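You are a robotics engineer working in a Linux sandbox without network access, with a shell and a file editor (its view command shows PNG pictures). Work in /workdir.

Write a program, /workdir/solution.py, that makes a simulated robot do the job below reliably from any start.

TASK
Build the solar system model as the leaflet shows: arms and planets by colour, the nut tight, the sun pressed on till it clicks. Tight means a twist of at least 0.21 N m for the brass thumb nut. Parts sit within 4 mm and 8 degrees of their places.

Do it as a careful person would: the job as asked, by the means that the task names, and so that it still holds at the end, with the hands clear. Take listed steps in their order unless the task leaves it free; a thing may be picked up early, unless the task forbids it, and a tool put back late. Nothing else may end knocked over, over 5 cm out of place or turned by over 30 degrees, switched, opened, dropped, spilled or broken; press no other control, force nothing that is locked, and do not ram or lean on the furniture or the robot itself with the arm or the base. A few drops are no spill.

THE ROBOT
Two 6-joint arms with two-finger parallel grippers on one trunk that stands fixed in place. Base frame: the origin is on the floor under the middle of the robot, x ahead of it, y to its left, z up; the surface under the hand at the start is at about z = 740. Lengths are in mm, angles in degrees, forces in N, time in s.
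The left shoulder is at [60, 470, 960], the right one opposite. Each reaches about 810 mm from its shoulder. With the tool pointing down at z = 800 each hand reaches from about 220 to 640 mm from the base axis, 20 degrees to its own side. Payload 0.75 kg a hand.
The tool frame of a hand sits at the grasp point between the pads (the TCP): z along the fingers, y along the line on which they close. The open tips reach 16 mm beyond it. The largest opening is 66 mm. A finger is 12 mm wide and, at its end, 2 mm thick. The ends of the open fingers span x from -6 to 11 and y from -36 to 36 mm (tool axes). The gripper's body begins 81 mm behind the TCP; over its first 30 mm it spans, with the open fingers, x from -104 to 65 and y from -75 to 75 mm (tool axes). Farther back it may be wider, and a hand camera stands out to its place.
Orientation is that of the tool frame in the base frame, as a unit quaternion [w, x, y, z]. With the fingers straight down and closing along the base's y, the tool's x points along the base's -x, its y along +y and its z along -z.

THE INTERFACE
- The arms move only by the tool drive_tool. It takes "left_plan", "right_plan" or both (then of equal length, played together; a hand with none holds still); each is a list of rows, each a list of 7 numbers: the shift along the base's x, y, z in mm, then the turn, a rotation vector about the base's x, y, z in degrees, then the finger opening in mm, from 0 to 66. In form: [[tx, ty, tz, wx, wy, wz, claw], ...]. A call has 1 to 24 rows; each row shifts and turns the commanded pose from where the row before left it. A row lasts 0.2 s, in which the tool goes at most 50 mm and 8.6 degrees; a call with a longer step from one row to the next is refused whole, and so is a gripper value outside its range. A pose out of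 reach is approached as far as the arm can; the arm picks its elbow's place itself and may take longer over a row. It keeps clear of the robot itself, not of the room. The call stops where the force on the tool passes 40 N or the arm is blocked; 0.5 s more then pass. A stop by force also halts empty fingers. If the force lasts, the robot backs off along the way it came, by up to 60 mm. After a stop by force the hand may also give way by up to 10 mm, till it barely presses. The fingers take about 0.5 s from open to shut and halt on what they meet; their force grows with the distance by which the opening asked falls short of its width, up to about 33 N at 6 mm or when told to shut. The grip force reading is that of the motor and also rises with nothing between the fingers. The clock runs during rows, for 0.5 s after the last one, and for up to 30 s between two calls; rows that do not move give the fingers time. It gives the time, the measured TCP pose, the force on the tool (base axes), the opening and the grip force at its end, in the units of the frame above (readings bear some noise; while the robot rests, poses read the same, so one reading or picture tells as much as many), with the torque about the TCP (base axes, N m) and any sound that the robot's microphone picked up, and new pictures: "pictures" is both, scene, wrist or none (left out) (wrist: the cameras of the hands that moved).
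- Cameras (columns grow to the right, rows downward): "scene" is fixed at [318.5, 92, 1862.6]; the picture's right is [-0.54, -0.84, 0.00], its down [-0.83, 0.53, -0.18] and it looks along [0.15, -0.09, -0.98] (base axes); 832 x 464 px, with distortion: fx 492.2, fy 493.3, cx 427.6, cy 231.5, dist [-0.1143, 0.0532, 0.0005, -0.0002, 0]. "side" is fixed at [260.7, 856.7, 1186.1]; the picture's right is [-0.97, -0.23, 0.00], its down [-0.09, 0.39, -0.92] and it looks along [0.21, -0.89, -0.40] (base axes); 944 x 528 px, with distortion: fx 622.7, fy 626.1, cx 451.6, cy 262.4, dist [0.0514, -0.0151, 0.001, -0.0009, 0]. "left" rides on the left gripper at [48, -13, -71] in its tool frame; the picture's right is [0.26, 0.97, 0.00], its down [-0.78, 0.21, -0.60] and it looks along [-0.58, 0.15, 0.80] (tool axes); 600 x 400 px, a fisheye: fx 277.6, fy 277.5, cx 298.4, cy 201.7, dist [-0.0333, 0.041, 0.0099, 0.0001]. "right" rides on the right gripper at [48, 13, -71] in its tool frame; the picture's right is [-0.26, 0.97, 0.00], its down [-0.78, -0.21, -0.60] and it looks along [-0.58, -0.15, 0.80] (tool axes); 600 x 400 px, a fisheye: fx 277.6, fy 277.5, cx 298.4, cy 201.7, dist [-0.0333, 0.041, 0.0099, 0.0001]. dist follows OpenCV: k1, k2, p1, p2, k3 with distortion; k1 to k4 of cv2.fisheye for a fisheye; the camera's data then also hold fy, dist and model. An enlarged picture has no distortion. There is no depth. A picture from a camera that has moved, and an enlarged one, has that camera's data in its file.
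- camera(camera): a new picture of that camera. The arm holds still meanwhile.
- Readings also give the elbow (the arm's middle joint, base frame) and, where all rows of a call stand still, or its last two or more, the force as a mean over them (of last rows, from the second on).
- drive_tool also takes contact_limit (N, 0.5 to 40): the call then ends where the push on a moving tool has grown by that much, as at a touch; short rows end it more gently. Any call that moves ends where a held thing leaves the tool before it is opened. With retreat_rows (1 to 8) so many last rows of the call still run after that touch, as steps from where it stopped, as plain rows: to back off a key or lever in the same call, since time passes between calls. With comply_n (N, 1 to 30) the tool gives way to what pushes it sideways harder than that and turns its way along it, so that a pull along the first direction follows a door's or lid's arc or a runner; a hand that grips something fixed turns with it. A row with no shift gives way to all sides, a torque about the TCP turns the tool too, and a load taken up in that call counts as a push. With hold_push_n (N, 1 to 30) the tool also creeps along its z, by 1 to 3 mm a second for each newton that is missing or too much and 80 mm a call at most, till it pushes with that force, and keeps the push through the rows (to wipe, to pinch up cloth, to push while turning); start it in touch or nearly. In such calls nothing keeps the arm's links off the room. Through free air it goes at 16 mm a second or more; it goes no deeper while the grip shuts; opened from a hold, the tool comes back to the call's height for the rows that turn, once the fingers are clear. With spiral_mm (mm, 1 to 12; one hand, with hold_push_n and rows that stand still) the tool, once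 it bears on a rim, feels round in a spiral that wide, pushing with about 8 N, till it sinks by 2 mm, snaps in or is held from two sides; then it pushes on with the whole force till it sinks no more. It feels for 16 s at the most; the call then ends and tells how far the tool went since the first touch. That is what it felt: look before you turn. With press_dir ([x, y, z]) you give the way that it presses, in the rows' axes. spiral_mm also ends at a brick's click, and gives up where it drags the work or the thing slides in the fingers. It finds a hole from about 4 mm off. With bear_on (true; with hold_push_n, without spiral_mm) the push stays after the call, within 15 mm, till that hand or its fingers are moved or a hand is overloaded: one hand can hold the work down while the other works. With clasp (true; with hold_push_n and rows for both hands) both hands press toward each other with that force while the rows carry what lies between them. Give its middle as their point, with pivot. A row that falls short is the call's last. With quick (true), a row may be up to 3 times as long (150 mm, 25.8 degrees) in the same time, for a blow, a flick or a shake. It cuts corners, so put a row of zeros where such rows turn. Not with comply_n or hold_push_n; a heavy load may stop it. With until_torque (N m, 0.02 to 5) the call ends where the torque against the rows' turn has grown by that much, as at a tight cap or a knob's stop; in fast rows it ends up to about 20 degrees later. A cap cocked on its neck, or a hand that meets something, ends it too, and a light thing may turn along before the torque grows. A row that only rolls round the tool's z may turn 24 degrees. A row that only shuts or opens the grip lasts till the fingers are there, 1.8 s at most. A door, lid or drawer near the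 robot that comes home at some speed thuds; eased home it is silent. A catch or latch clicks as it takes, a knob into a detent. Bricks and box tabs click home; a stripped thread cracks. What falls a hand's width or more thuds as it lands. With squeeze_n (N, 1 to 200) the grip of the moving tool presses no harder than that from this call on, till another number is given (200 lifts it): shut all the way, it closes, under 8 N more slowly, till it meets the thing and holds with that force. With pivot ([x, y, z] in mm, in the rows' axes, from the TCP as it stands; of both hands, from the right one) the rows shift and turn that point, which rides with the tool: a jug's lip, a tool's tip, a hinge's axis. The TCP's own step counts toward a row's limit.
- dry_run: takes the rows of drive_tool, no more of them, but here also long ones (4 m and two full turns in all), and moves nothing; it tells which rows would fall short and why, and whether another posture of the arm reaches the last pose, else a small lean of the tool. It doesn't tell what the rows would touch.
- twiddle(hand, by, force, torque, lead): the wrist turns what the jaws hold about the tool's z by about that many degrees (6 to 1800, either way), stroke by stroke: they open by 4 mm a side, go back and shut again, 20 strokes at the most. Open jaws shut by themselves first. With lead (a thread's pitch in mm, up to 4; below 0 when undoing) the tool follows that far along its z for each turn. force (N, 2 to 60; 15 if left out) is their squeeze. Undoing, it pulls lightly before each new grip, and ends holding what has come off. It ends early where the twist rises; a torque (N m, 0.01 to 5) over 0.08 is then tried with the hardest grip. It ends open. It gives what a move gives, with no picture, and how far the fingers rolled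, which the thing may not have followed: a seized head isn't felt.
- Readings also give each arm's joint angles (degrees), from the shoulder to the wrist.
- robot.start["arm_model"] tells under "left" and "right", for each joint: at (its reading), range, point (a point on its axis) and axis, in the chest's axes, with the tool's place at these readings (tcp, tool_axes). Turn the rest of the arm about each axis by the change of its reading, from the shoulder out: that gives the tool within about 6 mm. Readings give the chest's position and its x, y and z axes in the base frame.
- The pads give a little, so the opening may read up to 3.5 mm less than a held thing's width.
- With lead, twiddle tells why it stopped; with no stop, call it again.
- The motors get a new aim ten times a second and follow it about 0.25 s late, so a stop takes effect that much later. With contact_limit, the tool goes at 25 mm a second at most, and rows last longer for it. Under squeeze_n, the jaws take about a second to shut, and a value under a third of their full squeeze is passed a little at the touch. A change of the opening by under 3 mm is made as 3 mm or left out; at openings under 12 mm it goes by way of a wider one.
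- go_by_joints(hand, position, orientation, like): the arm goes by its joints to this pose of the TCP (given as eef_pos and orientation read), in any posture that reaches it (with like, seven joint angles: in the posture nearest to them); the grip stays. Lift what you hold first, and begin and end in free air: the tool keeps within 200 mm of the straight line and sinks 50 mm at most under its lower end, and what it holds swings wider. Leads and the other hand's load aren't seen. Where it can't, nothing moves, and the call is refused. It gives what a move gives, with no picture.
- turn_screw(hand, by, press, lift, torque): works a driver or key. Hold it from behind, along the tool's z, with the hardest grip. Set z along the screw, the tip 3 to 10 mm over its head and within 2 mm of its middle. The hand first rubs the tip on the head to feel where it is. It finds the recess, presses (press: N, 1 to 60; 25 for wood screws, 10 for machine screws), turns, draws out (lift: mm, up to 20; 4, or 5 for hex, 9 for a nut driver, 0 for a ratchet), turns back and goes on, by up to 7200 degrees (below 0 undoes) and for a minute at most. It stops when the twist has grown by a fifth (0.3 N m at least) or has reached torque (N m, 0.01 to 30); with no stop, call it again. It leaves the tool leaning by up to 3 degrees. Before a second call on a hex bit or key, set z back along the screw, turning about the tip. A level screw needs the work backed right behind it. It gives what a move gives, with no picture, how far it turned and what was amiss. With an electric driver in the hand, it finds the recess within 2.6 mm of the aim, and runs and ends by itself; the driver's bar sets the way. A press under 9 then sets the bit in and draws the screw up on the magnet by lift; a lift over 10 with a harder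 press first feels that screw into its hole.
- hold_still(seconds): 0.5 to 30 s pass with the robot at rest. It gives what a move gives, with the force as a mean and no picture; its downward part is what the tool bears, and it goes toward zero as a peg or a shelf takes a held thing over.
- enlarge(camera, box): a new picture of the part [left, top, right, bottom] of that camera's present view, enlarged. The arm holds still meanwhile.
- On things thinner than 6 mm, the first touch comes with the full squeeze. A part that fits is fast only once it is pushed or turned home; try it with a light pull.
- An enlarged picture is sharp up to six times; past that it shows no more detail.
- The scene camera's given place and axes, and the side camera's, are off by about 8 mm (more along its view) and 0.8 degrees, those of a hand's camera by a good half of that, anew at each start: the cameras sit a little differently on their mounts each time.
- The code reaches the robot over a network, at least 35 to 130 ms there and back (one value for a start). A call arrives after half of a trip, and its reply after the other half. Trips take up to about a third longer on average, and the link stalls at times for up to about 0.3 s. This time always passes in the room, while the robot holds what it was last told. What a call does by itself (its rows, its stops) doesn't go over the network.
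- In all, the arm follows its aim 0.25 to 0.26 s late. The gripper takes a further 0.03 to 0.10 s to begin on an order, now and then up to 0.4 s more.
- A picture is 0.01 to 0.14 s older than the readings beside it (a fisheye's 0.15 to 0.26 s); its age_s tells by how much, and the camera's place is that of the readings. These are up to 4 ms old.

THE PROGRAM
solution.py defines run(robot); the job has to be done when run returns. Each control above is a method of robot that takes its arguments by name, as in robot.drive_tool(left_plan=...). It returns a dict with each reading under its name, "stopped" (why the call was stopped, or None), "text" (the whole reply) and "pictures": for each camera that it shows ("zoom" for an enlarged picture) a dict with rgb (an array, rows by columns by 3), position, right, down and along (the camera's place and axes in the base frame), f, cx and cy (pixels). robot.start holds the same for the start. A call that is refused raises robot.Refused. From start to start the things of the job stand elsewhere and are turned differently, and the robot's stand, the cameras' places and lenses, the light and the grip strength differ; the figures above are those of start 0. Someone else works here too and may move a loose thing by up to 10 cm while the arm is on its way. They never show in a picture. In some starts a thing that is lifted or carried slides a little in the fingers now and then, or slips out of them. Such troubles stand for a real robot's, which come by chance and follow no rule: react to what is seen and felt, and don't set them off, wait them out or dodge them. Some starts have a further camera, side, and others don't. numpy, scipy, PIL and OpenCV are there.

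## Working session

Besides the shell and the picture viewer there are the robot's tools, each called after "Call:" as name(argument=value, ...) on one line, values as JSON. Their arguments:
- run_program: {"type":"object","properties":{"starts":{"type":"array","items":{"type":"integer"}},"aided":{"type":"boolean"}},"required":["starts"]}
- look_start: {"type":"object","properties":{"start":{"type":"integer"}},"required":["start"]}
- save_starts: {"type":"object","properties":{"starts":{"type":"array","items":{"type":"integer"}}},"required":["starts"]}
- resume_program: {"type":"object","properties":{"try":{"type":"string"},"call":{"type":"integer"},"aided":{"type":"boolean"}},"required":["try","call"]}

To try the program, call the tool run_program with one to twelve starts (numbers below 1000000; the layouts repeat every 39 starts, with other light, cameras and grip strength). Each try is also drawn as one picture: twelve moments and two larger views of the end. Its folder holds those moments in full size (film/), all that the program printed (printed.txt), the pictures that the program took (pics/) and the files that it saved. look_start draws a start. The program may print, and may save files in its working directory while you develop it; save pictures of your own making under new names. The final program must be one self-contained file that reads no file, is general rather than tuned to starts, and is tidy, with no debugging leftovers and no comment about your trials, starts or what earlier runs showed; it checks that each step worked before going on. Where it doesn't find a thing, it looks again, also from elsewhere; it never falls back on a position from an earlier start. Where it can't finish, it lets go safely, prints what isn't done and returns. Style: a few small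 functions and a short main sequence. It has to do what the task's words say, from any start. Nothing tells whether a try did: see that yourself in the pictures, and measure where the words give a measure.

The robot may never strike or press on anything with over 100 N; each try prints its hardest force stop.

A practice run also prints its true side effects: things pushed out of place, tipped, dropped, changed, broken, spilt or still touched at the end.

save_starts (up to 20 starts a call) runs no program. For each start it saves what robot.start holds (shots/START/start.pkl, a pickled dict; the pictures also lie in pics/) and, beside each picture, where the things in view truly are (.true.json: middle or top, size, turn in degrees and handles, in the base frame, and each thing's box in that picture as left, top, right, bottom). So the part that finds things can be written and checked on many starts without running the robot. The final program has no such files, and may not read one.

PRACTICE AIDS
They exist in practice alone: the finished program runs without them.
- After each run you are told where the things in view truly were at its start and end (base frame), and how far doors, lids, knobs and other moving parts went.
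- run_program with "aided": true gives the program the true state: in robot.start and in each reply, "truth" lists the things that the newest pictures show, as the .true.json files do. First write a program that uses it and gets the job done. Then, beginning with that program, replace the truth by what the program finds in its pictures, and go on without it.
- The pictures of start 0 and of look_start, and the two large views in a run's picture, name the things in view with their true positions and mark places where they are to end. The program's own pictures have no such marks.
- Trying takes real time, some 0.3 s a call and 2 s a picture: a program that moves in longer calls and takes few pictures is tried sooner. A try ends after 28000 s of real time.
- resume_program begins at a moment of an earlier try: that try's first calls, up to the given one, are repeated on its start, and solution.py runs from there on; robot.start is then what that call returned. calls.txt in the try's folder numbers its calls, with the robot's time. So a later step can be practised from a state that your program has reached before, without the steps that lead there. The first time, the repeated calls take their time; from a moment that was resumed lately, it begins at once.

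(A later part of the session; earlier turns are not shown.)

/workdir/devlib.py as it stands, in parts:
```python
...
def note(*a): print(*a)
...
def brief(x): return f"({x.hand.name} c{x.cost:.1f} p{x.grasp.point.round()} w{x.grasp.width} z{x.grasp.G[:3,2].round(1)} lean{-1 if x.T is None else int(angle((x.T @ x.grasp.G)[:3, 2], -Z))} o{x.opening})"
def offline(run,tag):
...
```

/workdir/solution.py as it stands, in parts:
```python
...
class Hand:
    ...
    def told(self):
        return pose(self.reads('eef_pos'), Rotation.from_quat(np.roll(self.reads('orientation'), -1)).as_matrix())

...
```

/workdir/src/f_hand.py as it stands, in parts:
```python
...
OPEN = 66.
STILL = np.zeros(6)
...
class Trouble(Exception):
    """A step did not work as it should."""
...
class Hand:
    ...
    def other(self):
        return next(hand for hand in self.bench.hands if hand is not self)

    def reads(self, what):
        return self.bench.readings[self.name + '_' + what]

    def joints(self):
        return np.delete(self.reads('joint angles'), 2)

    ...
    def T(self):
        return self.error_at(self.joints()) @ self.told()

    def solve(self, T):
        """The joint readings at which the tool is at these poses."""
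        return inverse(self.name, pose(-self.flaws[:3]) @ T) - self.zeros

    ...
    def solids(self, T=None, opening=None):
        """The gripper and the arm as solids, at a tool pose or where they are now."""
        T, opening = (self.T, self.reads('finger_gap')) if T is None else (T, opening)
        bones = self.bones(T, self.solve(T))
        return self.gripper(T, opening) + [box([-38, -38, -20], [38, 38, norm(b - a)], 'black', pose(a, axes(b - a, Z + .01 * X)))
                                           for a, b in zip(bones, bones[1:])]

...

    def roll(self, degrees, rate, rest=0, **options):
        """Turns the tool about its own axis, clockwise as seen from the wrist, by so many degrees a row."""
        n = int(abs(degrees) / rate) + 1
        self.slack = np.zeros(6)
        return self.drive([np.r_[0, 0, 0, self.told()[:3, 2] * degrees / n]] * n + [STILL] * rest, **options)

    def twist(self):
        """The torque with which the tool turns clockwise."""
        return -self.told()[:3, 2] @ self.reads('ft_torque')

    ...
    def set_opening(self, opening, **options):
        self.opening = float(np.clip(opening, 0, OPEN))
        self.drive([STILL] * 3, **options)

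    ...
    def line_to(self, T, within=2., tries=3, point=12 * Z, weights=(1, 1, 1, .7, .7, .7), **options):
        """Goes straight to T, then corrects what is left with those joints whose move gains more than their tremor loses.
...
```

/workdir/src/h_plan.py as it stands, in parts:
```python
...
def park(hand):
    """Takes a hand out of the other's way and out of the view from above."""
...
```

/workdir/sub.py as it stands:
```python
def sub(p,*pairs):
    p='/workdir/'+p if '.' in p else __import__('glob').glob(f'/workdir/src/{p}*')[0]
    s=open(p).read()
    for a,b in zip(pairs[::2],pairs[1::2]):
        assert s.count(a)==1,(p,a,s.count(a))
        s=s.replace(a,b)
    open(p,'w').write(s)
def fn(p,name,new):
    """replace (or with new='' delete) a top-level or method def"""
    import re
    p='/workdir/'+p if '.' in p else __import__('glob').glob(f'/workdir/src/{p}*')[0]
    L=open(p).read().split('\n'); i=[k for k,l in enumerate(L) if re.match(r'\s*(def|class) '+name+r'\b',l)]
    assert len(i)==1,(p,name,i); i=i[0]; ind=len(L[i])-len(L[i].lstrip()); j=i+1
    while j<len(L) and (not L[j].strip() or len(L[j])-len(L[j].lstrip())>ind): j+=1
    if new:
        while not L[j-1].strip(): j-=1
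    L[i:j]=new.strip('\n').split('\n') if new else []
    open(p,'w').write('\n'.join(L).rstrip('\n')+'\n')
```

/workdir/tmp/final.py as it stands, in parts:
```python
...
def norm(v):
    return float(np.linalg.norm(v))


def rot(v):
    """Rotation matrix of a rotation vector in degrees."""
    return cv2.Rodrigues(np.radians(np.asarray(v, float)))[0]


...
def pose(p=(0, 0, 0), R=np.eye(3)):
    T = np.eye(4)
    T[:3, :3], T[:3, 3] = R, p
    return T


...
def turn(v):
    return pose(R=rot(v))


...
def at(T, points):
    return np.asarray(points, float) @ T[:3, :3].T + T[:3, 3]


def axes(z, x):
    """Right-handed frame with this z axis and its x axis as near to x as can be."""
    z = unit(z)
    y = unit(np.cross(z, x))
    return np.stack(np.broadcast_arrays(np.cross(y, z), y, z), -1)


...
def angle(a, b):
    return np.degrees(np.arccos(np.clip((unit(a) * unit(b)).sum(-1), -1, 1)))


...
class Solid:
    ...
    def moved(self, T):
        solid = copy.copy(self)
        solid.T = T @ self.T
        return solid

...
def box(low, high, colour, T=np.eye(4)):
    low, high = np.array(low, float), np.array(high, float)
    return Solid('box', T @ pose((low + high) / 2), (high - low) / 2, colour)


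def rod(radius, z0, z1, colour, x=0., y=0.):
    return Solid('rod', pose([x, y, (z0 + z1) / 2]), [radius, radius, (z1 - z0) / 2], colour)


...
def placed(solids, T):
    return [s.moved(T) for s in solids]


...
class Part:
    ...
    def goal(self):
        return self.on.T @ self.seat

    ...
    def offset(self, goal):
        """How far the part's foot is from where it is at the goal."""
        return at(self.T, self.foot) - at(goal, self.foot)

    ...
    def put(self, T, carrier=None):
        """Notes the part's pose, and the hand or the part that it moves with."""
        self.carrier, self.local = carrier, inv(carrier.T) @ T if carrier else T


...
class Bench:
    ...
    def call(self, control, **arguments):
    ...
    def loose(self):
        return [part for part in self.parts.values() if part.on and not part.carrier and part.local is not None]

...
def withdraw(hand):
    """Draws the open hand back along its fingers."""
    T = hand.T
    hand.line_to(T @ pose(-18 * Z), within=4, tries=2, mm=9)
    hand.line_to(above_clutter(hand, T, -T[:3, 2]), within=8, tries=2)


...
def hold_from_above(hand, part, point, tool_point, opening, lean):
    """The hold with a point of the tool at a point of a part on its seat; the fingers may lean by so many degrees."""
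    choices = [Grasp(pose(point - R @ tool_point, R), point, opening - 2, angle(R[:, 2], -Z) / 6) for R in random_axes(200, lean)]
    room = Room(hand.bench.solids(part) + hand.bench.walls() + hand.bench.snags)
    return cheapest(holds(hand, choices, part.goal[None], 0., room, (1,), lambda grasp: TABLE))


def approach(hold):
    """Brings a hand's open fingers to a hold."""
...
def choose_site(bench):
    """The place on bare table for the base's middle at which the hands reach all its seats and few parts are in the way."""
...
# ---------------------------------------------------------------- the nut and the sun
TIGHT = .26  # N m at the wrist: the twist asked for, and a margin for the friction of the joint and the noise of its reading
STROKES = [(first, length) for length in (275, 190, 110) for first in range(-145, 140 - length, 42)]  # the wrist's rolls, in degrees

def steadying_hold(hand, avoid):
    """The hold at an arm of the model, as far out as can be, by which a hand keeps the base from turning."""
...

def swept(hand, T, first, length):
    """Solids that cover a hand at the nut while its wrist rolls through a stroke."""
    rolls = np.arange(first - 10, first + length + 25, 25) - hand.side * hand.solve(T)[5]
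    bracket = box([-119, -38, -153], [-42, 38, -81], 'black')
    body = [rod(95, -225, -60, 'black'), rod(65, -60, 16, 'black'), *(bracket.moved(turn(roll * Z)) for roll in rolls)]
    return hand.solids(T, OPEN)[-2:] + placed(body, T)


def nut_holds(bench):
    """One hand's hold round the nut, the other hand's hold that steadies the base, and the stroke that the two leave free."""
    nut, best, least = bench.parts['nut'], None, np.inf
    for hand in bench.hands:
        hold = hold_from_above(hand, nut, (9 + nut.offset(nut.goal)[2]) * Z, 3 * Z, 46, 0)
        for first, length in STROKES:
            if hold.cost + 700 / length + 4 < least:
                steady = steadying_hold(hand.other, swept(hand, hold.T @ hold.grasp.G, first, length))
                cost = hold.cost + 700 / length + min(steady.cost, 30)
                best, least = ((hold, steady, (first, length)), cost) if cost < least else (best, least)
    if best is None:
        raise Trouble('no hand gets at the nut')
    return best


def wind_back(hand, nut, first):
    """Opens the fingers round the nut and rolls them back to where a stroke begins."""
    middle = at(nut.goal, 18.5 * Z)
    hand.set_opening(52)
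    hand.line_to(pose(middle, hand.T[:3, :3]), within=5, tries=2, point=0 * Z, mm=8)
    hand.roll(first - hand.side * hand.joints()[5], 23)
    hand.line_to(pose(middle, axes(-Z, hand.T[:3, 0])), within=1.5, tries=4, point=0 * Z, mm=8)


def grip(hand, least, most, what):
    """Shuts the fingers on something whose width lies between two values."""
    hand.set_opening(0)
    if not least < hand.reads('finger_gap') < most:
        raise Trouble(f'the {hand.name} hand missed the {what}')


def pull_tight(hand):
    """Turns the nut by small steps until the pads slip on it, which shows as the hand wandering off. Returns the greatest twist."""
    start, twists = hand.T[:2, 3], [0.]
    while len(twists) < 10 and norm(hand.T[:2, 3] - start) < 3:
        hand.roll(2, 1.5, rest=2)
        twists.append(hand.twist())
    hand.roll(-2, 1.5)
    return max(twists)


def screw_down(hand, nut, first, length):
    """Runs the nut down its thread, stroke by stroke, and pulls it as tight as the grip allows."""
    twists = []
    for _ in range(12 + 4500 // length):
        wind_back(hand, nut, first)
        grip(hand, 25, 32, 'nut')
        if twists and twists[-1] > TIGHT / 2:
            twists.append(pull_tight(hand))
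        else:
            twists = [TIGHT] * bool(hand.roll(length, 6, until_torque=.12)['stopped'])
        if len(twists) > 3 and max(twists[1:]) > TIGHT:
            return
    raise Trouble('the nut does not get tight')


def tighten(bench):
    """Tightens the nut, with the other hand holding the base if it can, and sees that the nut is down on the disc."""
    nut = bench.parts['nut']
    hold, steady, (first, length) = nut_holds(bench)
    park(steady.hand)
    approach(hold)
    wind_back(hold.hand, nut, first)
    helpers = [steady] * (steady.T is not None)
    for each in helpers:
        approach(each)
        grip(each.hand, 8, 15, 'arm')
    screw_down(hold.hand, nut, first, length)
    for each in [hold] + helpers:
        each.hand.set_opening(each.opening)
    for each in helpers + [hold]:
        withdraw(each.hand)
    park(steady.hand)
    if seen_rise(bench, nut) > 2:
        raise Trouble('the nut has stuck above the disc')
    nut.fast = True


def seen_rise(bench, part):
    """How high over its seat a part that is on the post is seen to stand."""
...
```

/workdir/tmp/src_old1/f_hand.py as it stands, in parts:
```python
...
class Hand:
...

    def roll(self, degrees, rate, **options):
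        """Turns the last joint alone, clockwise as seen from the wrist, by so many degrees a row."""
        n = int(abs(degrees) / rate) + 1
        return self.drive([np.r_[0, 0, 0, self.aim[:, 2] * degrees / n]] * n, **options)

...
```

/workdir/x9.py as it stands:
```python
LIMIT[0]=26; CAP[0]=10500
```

```bash
cd /workdir && for s in runs/04[4567]_start*; do echo -n "${s:5} "; grep -E -B1 '\] dragged' $s/log.txt | grep 'locate base' | sed 's/.*\[//' | tr -s ' ' | tr '\n' ' '; grep -h '\] site' $s/log.txt | cut -d']' -f2- | tr -s ' '; done 2>/dev/null | cut -c1-170
```

```text
044_start114 -3.6 2.1 0. 0. 0. -2.1]  site [440.1 57.9 740. ] 95.35 97.31 [376. -60. 740.] 8.58
044_start119 1.3 1.3 0. 0. 0. 3.9]  site [ 489.8 -109.1 740. ] -156.09 13.25 [426. -90. 740.] 7.04
044_start124 -2.3 -2.2 0. 0. 0. -3.6]  site [492.8 -19.8 740. ] -138.39 39.27 [408. -70. 740.] 6.19
044_start14 044_start15 -0.4 -0.2 0. 0. 0. 5.2]  site [405.3 -32.5 740. ] -52.41 18.31 [380. -90. 740.] 6.49
044_start17  0.4 -2.7 0. 0. 0. 12.3]  site [509.7 -20.4 740. ] -83.44 87.04 [394. -60. 740.] 6.72
044_start18 -1. -0.6 0. 0. 0. -3.7]  site [458.8 -60.6 740. ] -174.33 10.68 [376. -70. 740.] 2.66
044_start19  0.5 0.9 0. 0. 0. -10.8]  site [472.9 -75.1 740. ] 15.85 32.63 [380. -70. 740.] 3.70
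044_start86 -3.2 -0.9 0. 0. 0. -9.6]  site [352.6 35.5 740. ] 57.27 30.50 [345. -40. 740.] 4.89
044_start89  -0.1 0.3 0. 0. 0. -16.2]  site [486.9 -66.6 740. ] 97.89 25.73 [399. -70. 740.] 6.87
044_start91 -2.9 0.6 0. 0. 0. -7.7]  site [497.3 14.5 740. ] -33.01 152.29 [380. -80. 740.] 8.18
045_start163 045_start21 -1.3 -0.3 0. 0. 0. 0.9]  site [502.2 -15.4 740. ] 169.67 44.43 [336. -70. 740.] 4.32
045_start22 -0.2 -1.1 0. 0. 0. -4.1]  site [412.8 -44.9 740. ] -174.70 10.32 [367. -50. 740.] 5.15
045_start23 -0.5 -1.9 0. 0. 0. -0.6]  site [537.4 -33.5 740. ] -169.45 62.86 [378. -90. 740.] 7.31
045_start24 -0.3 0.2 0. 0. 0. -7.4]  site [441.3 -65.2 740. ] -63.34 21.14 [382. -90. 740.] 6.93
045_start25 0.2 1.8 0. 0. 0. 6.6]  site [ 490.2 -148.3 740. ] -165.09 16.48 [392. -80. 740.] 4.66
045_start26  1.1 -4.8 0. 0. 0. 15.6]  site [551.2 -7.7 740. ] 95.61 135.30 [374. -50. 740.] 8.44
045_start27 -1.2 -1. 0. 0. 0. -6. ]  site [501.7 -59.1 740. ] 175.60 27.66 [352. -90. 740.] 4.99
045_start28 -0.6 -0.6 0. 0. 0. -5. ]  site [446. -67.7 740. ] -151.09 8.75 [408. -60. 740.] 4.77
045_start53 045_start57  1.4 -0.3 0. 0. 0. -10.9]  site [432.7 -83.8 740. ] -174.81 6.67 [373. -90. 740.] 2.75
046_start202  1. -0.5 0. 0. 0. 7.4]  site [507.7 -14.2 740. ] -137.93 53.08 [414. -60. 740.] 6.57
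046_start29  0.3 -0.1 0. 0. 0. -4.4]  site [545.1 -40.4 740. ] -155.94 60.98 [396. -40. 740.] 6.37
046_start30  0.8 1.6 0. 0. 0. -0.2]  site [512.7 -57.9 740. ] 42.60 70.21 [362. -70. 740.] 4.78
046_start31  -1.6 -1.3 0. 0. 0. -23.9]  site [374.7 13.8 740. ] 4.41 36.54 [361. -70. 740.] 6.08
046_start32 -1. 3.7 0. 0. 0. -7.1]  site [427.8 -17.6 740. ] 17.67 40.51 [361. -70. 740.] 4.65
046_start33  site [443.2 -99.4 740. ] 17.97 14.57 [ 418. -100. 740.] 10.02
046_start62 -1. -0.8 0. 0. 0. -8.9]  site [518.8 -26.9 740. ] -169.04 52.76 [ 390. -100. 740.] 6.69
046_start64  0.9 0.7 0. 0. 0. -1.2]  site [ 501.3 -158.6 740. ] -165.53 18.83 [396. -90. 740.] 5.21
046_start65 1.3 4.5 0. 0. 0. 7.2]  site [549.8 3.9 740. ] 95.81 149.24 [378. -40. 740.] 9.32
046_start66  -0.1 1.6 0. 0. 0. -17.5]  site [521.1 -37.5 740. ] 175.14 45.47 [357. -70. 740.] 4.97
046_start92  0.1 -0.6 0. 0. 0. 8.4]  site [525.8 88.6 740. ] 98.56 264.82 [336. 0. 740.] 11.31
047_start131 -0.8 -0.9 0. 0. 0. 5.3]  site [520.3 77.7 740. ] 97.66 231.63 [334. -10. 740.] 9.85
047_start35 -1.3 -1.5 0. 0. 0. -3.9]  site [478.6 61.8 740. ] -111.71 114.44 [395. -30. 740.] 7.44
047_start37  0.2 -2. 0. 0. 0. -2. ]  site [418.8 -7.8 740. ] 111.51 17.42 [332. -40. 740.] 3.51
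047_start38  0.4 0.2 0. 0. 0. -2.8]  site [497.6 -31. 740. ] -105.07 47.43 [387. -60. 740.] 5.09
047_start48 0.3 0.2 0. 0. 0. 8.3]  site [482.9 -4. 740. ] 156.77 42.79 [329. -60. 740.] 3.98
047_start68  0.4 5.4 0. 0. 0. -17.3]  site [533.7 -31.2 740. ] -156.02 56.78 [398. -40. 740.] 6.32
047_start72  0.6 3.6 0. 0. 0. -10.2]  site [533. -60.1 740. ] 20.08 105.84 [ 415. -100. 740.] 10.13
047_start73 -1.2 -0.8 0. 0. 0. -2.7]  site [371.9 -84.4 740. ] 140.58 5.66 [327. -50. 740.] 2.67
047_start78  1.3 -0.3 0. 0. 0. 5.9]  site [411. 8. 740.] -169.56 20.05 [376. -50. 740.] 4.38
047_start94  0.1 -2.2 0. 0. 0. 20.4]  site [548.1 32. 740. ] 51.21 249.83 [364. -60. 740.] 7.51
047_start98  1.6 5.7 0. 0. 0. -4.5]  site [ 542. -107.5 740. ] 11.23 76.82 [372. -70. 740.] 5.87
```

```bash
cd /workdir && cat > tmp/e1.py <<'E'
from sub import *
sub('f_','''        """The torque with which the tool turns clockwise."""
''','''        """The torque with which the tool turns clockwise, as a mean over a short rest."""
        self.bench.call('hold_still', seconds=1.5)
''')
sub('l_',"""TIGHT = .26  # N m at the wrist: the twist asked for, and a margin for the friction of the joint and the noise of its reading
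STROKES = [(first, length) for length in (275, 190, 110) for first in range(-145, 140 - length, 42)]""",
"""SNUG, TIGHT, AMPLE = .17, .26, .33  # N m at the wrist; TIGHT is the twist asked for with a margin for the friction of the joint
STROKES = [(first, length) for length in (275, 190, 110, 60) for first in range(-145, 140 - length, 28)]""")
fn('l_','swept','''def swept(hand, T, first, length):
    """Solids that cover a hand at the nut while its wrist rolls through a stroke."""
    rolls = np.linspace(first - 8, first + length + 8, length // 22 + 2) - hand.side * hand.solve(T)[5]
    turning = [box([-119, -38, -153], [0, 38, -81], 'black'), box([-37, -90, -113], [39, 90, -60], 'black'),
               box([0, -38, -110], [77, 38, -60], 'black'), box([-45, -62, -60], [40, 62, -15], 'black')]
    body = [rod(65, -225, -60, 'black'), rod(45, -60, 16, 'black'), *(solid.moved(turn(roll * Z)) for roll in rolls for solid in turning)]
    return hand.solids(T, OPEN)[-2:] + placed(body, T)
''')
fn('l_','nut_holds','''def nut_holds(bench):
    """One hand's hold round the nut, the other hand's hold that steadies the base, and the stroke that the two leave free."""
    nut, best, least = bench.parts['nut'], None, np.inf
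    for hand in bench.hands:
        hold = hold_from_above(hand, nut, (9 + nut.offset(nut.goal)[2]) * Z, 3 * Z, 46, 0)
        for first, length in STROKES:
            if hold.cost + 700 / length + 4 < least:
                steady = steadying_hold(hand.other, swept(hand, hold.T @ hold.grasp.G, first, length))
                cost = hold.cost + 700 / length + steady.cost
                best, least = ((hold, steady, (first, length)), cost) if cost < least else (best, least)
    if best is None:
        raise Trouble('the hands do not get at the nut and the base together')
    note('nut holds', least, brief(best[0]), brief(best[1]), best[2])
    return best
''')
E
PYTHONPATH=. python3 tmp/e1.py; cat > tmp/st.py <<'E'
from devlib import *
import time
b=offline('047_start94','nut')
T0=b.base.T.copy()
for p in b.loose(): p.local=None
rng=np.random.default_rng(int(sys.argv[1]))
for yaw in range(int(sys.argv[1])*10,360,20):
    b.base.put(pose([450,-50,740],rot(yaw*Z)))
    site=choose_site(b); off=np.r_[rng.uniform(0,22),rng.uniform(-15,15),0]; dy=rng.uniform(-20,20)
    b.base.put(pose(site+off,rot((yaw+dy)*Z)))
    t=time.time()
    try: h,s,k=nut_holds(b); r=f'{h.hand.name} {h.cost:.1f} {brief(s)} {k}'
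    except Trouble as e: r='NONE'
    print(yaw,round(dy),(site+off).round()[:2],r,round(time.time()-t,1),flush=True)
E
cat py; ./mk x9.py; (./py tmp/st.py 0 > tmp/o0.txt & ./py tmp/st.py 1 > tmp/o1.txt; wait); cat tmp/o0.txt tmp/o1.txt | grep -v '^site\|^nut' | sort -n | tr -s ' '
```

```text
#!/bin/sh
PYTHONPATH="$PYTHONPATH:/workdir" OMP_NUM_THREADS=1 OPENBLAS_NUM_THREADS=1 exec python3 "$@"
0 -18 [378. -67.] right 0.5 (left c4.8 p[66. 0. 5.] w12 z[-0.7 0. -0.7] lean47 o28) (-145, 275) 3.5
10 -14 [375. -46.] right 0.5 (left c4.7 p[66. 0. 5.] w12 z[-0.7 0. -0.7] lean48 o28) (-145, 275) 4.4
20 17 [364. -51.] right 0.5 (left c5.6 p[53. 0. 5.] w12 z[-0.7 0. -0.7] lean48 o28) (-145, 275) 12.9
30 -3 [385. -66.] right 0.5 (left c5.7 p[53. 0. 5.] w12 z[-0.7 0. -0.7] lean48 o28) (-145, 275) 9.7
40 2 [377. -53.] right 0.5 (left c5.5 p[53. 0. 5.] w12 z[-0.7 0. -0.7] lean47 o28) (-145, 275) 12.7
50 2 [382. -63.] right 0.5 (left c5.9 p[53. 0. 5.] w12 z[-0.7 0. -0.7] lean47 o28) (-145, 275) 11.5
60 -20 [385. -51.] right 0.5 (left c5.4 p[53. 0. 5.] w12 z[-0.7 0. -0.7] lean48 o28) (-145, 275) 12.9
70 2 [365. -52.] right 0.5 (left c6.6 p[40. 0. 5.] w12 z[-0.9 0. -0.5] lean59 o28) (-145, 60) 35.3
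80 9 [383. -74.] right 0.5 (left c6.6 p[40. 0. 5.] w12 z[-0.9 0. -0.5] lean59 o28) (23, 110) 23.9
90 -8 [371. -51.] right 0.5 (left c6.5 p[40. 0. 5.] w12 z[-0.9 0. -0.5] lean59 o28) (23, 110) 27.7
100 2 [368. -49.] right 0.5 (left c2.4 p[142. 0. 5.] w12 z[-0.2 0. -1. ] lean11 o28) (-145, 275) 4.8
110 -4 [374. -71.] right 0.5 (left c2.4 p[142. 0. 5.] w12 z[-0.2 0. -1. ] lean11 o28) (-145, 275) 3.1
120 -19 [371. -62.] right 0.5 (left c2.6 p[142. 0. 5.] w12 z[-0.2 0. -1. ] lean11 o28) (-145, 275) 3.9
130 10 [368. -67.] right 0.5 (left c2.3 p[142. 0. 5.] w12 z[-0.2 0. -1. ] lean11 o28) (-145, 275) 3.6
140 6 [367. -55.] right 0.5 (left c2.4 p[142. 0. 5.] w12 z[-0.2 0. -1. ] lean11 o28) (-145, 275) 4.3
150 19 [370. -60.] right 0.5 (left c2.6 p[126. 0. 5.] w12 z[-0.4 0. -0.9] lean23 o28) (-145, 275) 3.1
160 20 [378. -63.] right 0.5 (left c2.5 p[142. 0. 5.] w12 z[-0.2 0. -1. ] lean11 o28) (-145, 275) 3.5
170 2 [385. -53.] right 0.5 (left c2.6 p[126. 0. 5.] w12 z[-0.4 0. -0.9] lean23 o28) (-145, 275) 3.3
180 6 [386. -54.] right 0.5 (left c2.3 p[142. 0. 5.] w12 z[-0.2 0. -1. ] lean11 o28) (-145, 275) 3.7
190 19 [390. -70.] right 0.5 (left c3.1 p[110. 0. 5.] w12 z[-0.5 0. -0.9] lean29 o28) (-145, 275) 2.7
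200 -15 [409. -63.] right 0.6 (left c2.4 p[142. 0. 5.] w12 z[-0.2 0. -1. ] lean12 o28) (-145, 275) 2.8
210 5 [415. -72.] right 0.5 (left c2.3 p[142. 0. 5.] w12 z[-0.2 0. -1. ] lean11 o28) (-145, 275) 2.6
220 -8 [430. -59.] right 0.7 (left c2.3 p[142. 0. 5.] w12 z[-0.2 0. -1. ] lean11 o28) (-145, 275) 2.6
230 17 [431. -57.] right 0.8 (left c2.7 p[126. 0. 5.] w12 z[-0.3 0. -1. ] lean17 o28) (-145, 275) 3.1
240 17 [415. -48.] right 0.7 (left c2.7 p[126. 0. 5.] w12 z[-0.3 0. -1. ] lean17 o28) (-145, 275) 3.1
250 -2 [395. -49.] right 0.6 (left c2.8 p[126. 0. 5.] w12 z[-0.3 0. -1. ] lean17 o28) (-145, 275) 3.5
260 -7 [402. -58.] right 0.6 (left c2.8 p[126. 0. 5.] w12 z[-0.3 0. -1. ] lean17 o28) (-145, 275) 3.1
270 14 [395. -56.] right 0.5 (left c3.8 p[94. 0. 5.] w12 z[-0.6 0. -0.8] lean36 o28) (-145, 275) 3.7
280 -4 [407. -65.] right 0.5 (left c3.4 p[126. 0. 5.] w12 z[-0.3 0. -1. ] lean17 o28) (-145, 275) 3.1
290 14 [397. -67.] right 0.5 (left c4.1 p[79. 0. 5.] w12 z[-0.7 0. -0.7] lean42 o28) (-145, 275) 3.1
300 5 [394. -68.] right 0.5 (left c4.1 p[79. 0. 5.] w12 z[-0.7 0. -0.7] lean41 o28) (-145, 275) 3.0
310 10 [385. -60.] right 0.5 (left c4.2 p[79. 0. 5.] w12 z[-0.7 0. -0.7] lean42 o28) (-145, 275) 3.7
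320 11 [376. -50.] right 0.5 (left c4.6 p[79. 0. 5.] w12 z[-0.7 0. -0.7] lean41 o28) (-145, 275) 4.7
330 7 [377. -50.] right 0.5 (left c4.8 p[66. 0. 5.] w12 z[-0.7 0. -0.7] lean47 o28) (-145, 275) 4.2
340 -18 [369. -49.] right 0.5 (left c4.2 p[79. 0. 5.] w12 z[-0.7 0. -0.7] lean41 o28) (-145, 275) 5.3
350 12 [381. -69.] right 0.5 (left c4.8 p[66. 0. 5.] w12 z[-0.7 0. -0.7] lean48 o28) (-145, 275) 3.9
```

```bash
cd /workdir && cat > tmp/e1.py <<'E'
from sub import *
fn('l_','wind_back','''def wind_back(hand, nut, first, aside=0.):
    """Opens the fingers round the nut and rolls them back to where a stroke begins; the nut may be so far aside of the wrist's axis."""
    middle = at(nut.goal, 18.5 * Z)
    hand.set_opening(52)
    hand.line_to(pose(middle, hand.T[:3, :3]), within=5, tries=2, point=0 * Z, mm=8)
    hand.roll(first - hand.side * hand.joints()[5], 23)
    for _ in range(2):
        hand.line_to(pose(middle, axes(-Z, hand.T[:3, 0])) @ pose(-aside * X), within=1.5, point=0 * Z, mm=8)
''')
fn('l_','pull_tight','''def run_down(hand, nut, first, length):
    """Runs the nut down its thread, stroke by stroke, until the twist rises."""
    for _ in range(4 + 3000 // length):
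        wind_back(hand, nut, first)
        grip(hand, 25, 32, 'nut')
        stopped = hand.roll(length, 6, until_torque=.12)['stopped']
        note('stroke', hand.joints()[5], hand.twist(), hand.T[:3, 3] - nut.goal[:3, 3], angle(hand.T[:3, 2], -Z), hand.reads('finger_gap'))
        if stopped:
            return


def pull_tight(hand, nut, first):
    """Takes the nut between the middles of the pads and turns it by small steps, until the twist is ample
    or the pads slide off, which shows as the hand wandering away. Returns the greatest twist."""
    wind_back(hand, nut, first, 2)
    grip(hand, 27, 32, 'nut')
    start, twists = hand.T[:2, 3], [0.]
    while len(twists) < 20 and twists[-1] < AMPLE and norm(hand.T[:2, 3] - start) < 4:
        hand.roll(2.5, 1.5)
        twists.append(hand.twist())
        note('twist', twists[-1], hand.joints()[5], hand.reads('finger_gap'), hand.T[:2, 3] - start, hand.other.T[:2, 3], hand.other.reads('contact_force'))
    return max(twists)
''')
fn('l_','screw_down','''def screw_down(hand, nut, first, length):
    """Screws the nut down until the wrist has borne a twist that shows it to be tight."""
    twists = [0.]
    for _ in range(4):
        if twists[0] < SNUG:
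            run_down(hand, nut, first, length)
            twists = [pull_tight(hand, nut, first)]
    while max(twists) < AMPLE and len(twists) < 3:
        twists.append(pull_tight(hand, nut, first))
    if max(twists) < TIGHT:
        raise Trouble('the nut does not get tight')
''')
fn('l_','tighten','''def tighten(bench):
    """Tightens the nut while the other hand keeps the base from turning, and sees that the nut is down on the disc."""
    nut = bench.parts['nut']
    hold, steady, (first, length) = nut_holds(bench)
    park(steady.hand)
    approach(hold)
    wind_back(hold.hand, nut, first)
    approach(steady)
    grip(steady.hand, 8, 15, 'arm')
    screw_down(hold.hand, nut, first, length)
    for each in (hold, steady):
        each.hand.set_opening(each.opening)
    for each in (steady, hold):
        withdraw(each.hand)
    park(steady.hand)
    if seen_rise(bench, nut) > 2:
        raise Trouble('the nut has stuck above the disc')
    nut.fast = True
''')
sub('f_','def roll(self, degrees, rate, rest=0, **options):','def roll(self, degrees, rate, **options):',
"degrees / n]] * n + [STILL] * rest, **options)","degrees / n]] * n, **options)")
E
PYTHONPATH=. python3 tmp/e1.py; grep -n 'roll(\|twist()' src/*.py | cut -c1-140; grep -h 'grip nut' runs/04[4567]*/log.txt | awk '{print $NF}' | sort -n | uniq -c | tr -s ' \n' ' '
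```

```text
src/b_vision.py:116:                a, b, c = np.roll(np.diag(h), -i, 0)
src/f_hand.py:79:        return pose(self.reads('eef_pos'), Rotation.from_quat(np.roll(self.reads('orientation'), -1)).as_matrix())
src/f_hand.py:128:    def roll(self, degrees, rate, **options):
src/l_nut.py:49:    hand.roll(first - hand.side * hand.joints()[5], 23)
src/l_nut.py:67:        stopped = hand.roll(length, 6, until_torque=.12)['stopped']
src/l_nut.py:68:        note('stroke', hand.joints()[5], hand.twist(), hand.T[:3, 3] - nut.goal[:3, 3], angle(hand.T[:3, 2], -Z), hand.reads
src/l_nut.py:80:        hand.roll(2.5, 1.5)
src/l_nut.py:81:        twists.append(hand.twist())
 3 0.00 1 24.90 2 26.10 1 26.20 1 26.30 3 26.40 3 26.60 6 26.70 1 26.80 4 26.90 3 27.00 4 27.40 5 27.50 3 27.60 2 27.70 6 27.80 1 27.90 5 28.00 135 28.10 74 28.20 63 28.30 22 28.40 41 28.50 21 28.60 12 28.70 36 28.80 37 28.90 11 29.00 10 29.10 3 29.20 
```

```bash
cd /workdir && cat > tmp/e1.py <<'E'
from sub import *
sub('l_',"note('stroke', hand.joints()[5], hand.twist(), ","note('stroke', hand.joints()[5], -hand.told()[:3, 2] @ hand.reads('ft_torque'), ")
E
PYTHONPATH=. python3 tmp/e1.py; ./mk x9.py; python3 -m pyflakes solution.py 2>&1 | head; python3 -c "import ast;ast.parse(open('solution.py').read())"; df -h /workdir | tail -1; cp -r src src_bak_049; python3 -c "
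from PIL import Image
import glob
print(sorted(glob.glob('runs/047_start94/film/*'))); print(Image.open('runs/047_start94/film.png').size)"
```

```text
python3.13: No module named pyflakes
/dev/vda        252G  6.9G   75G   9% /
['runs/047_start94/film/00_0s.png', 'runs/047_start94/film/01_74s.png', 'runs/047_start94/film/02_172s.png', 'runs/047_start94/film/03_384s.png', 'runs/047_start94/film/04_750s.png', 'runs/047_start94/film/05_1042s.png', 'runs/047_start94/film/06_1434s.png', 'runs/047_start94/film/07_1887s.png', 'runs/047_start94/film/08_2577s.png', 'runs/047_start94/film/09_3042s.png', 'runs/047_start94/film/10_3558s.png', 'runs/047_start94/film/11_3610s.png']
(1280, 1000)
```

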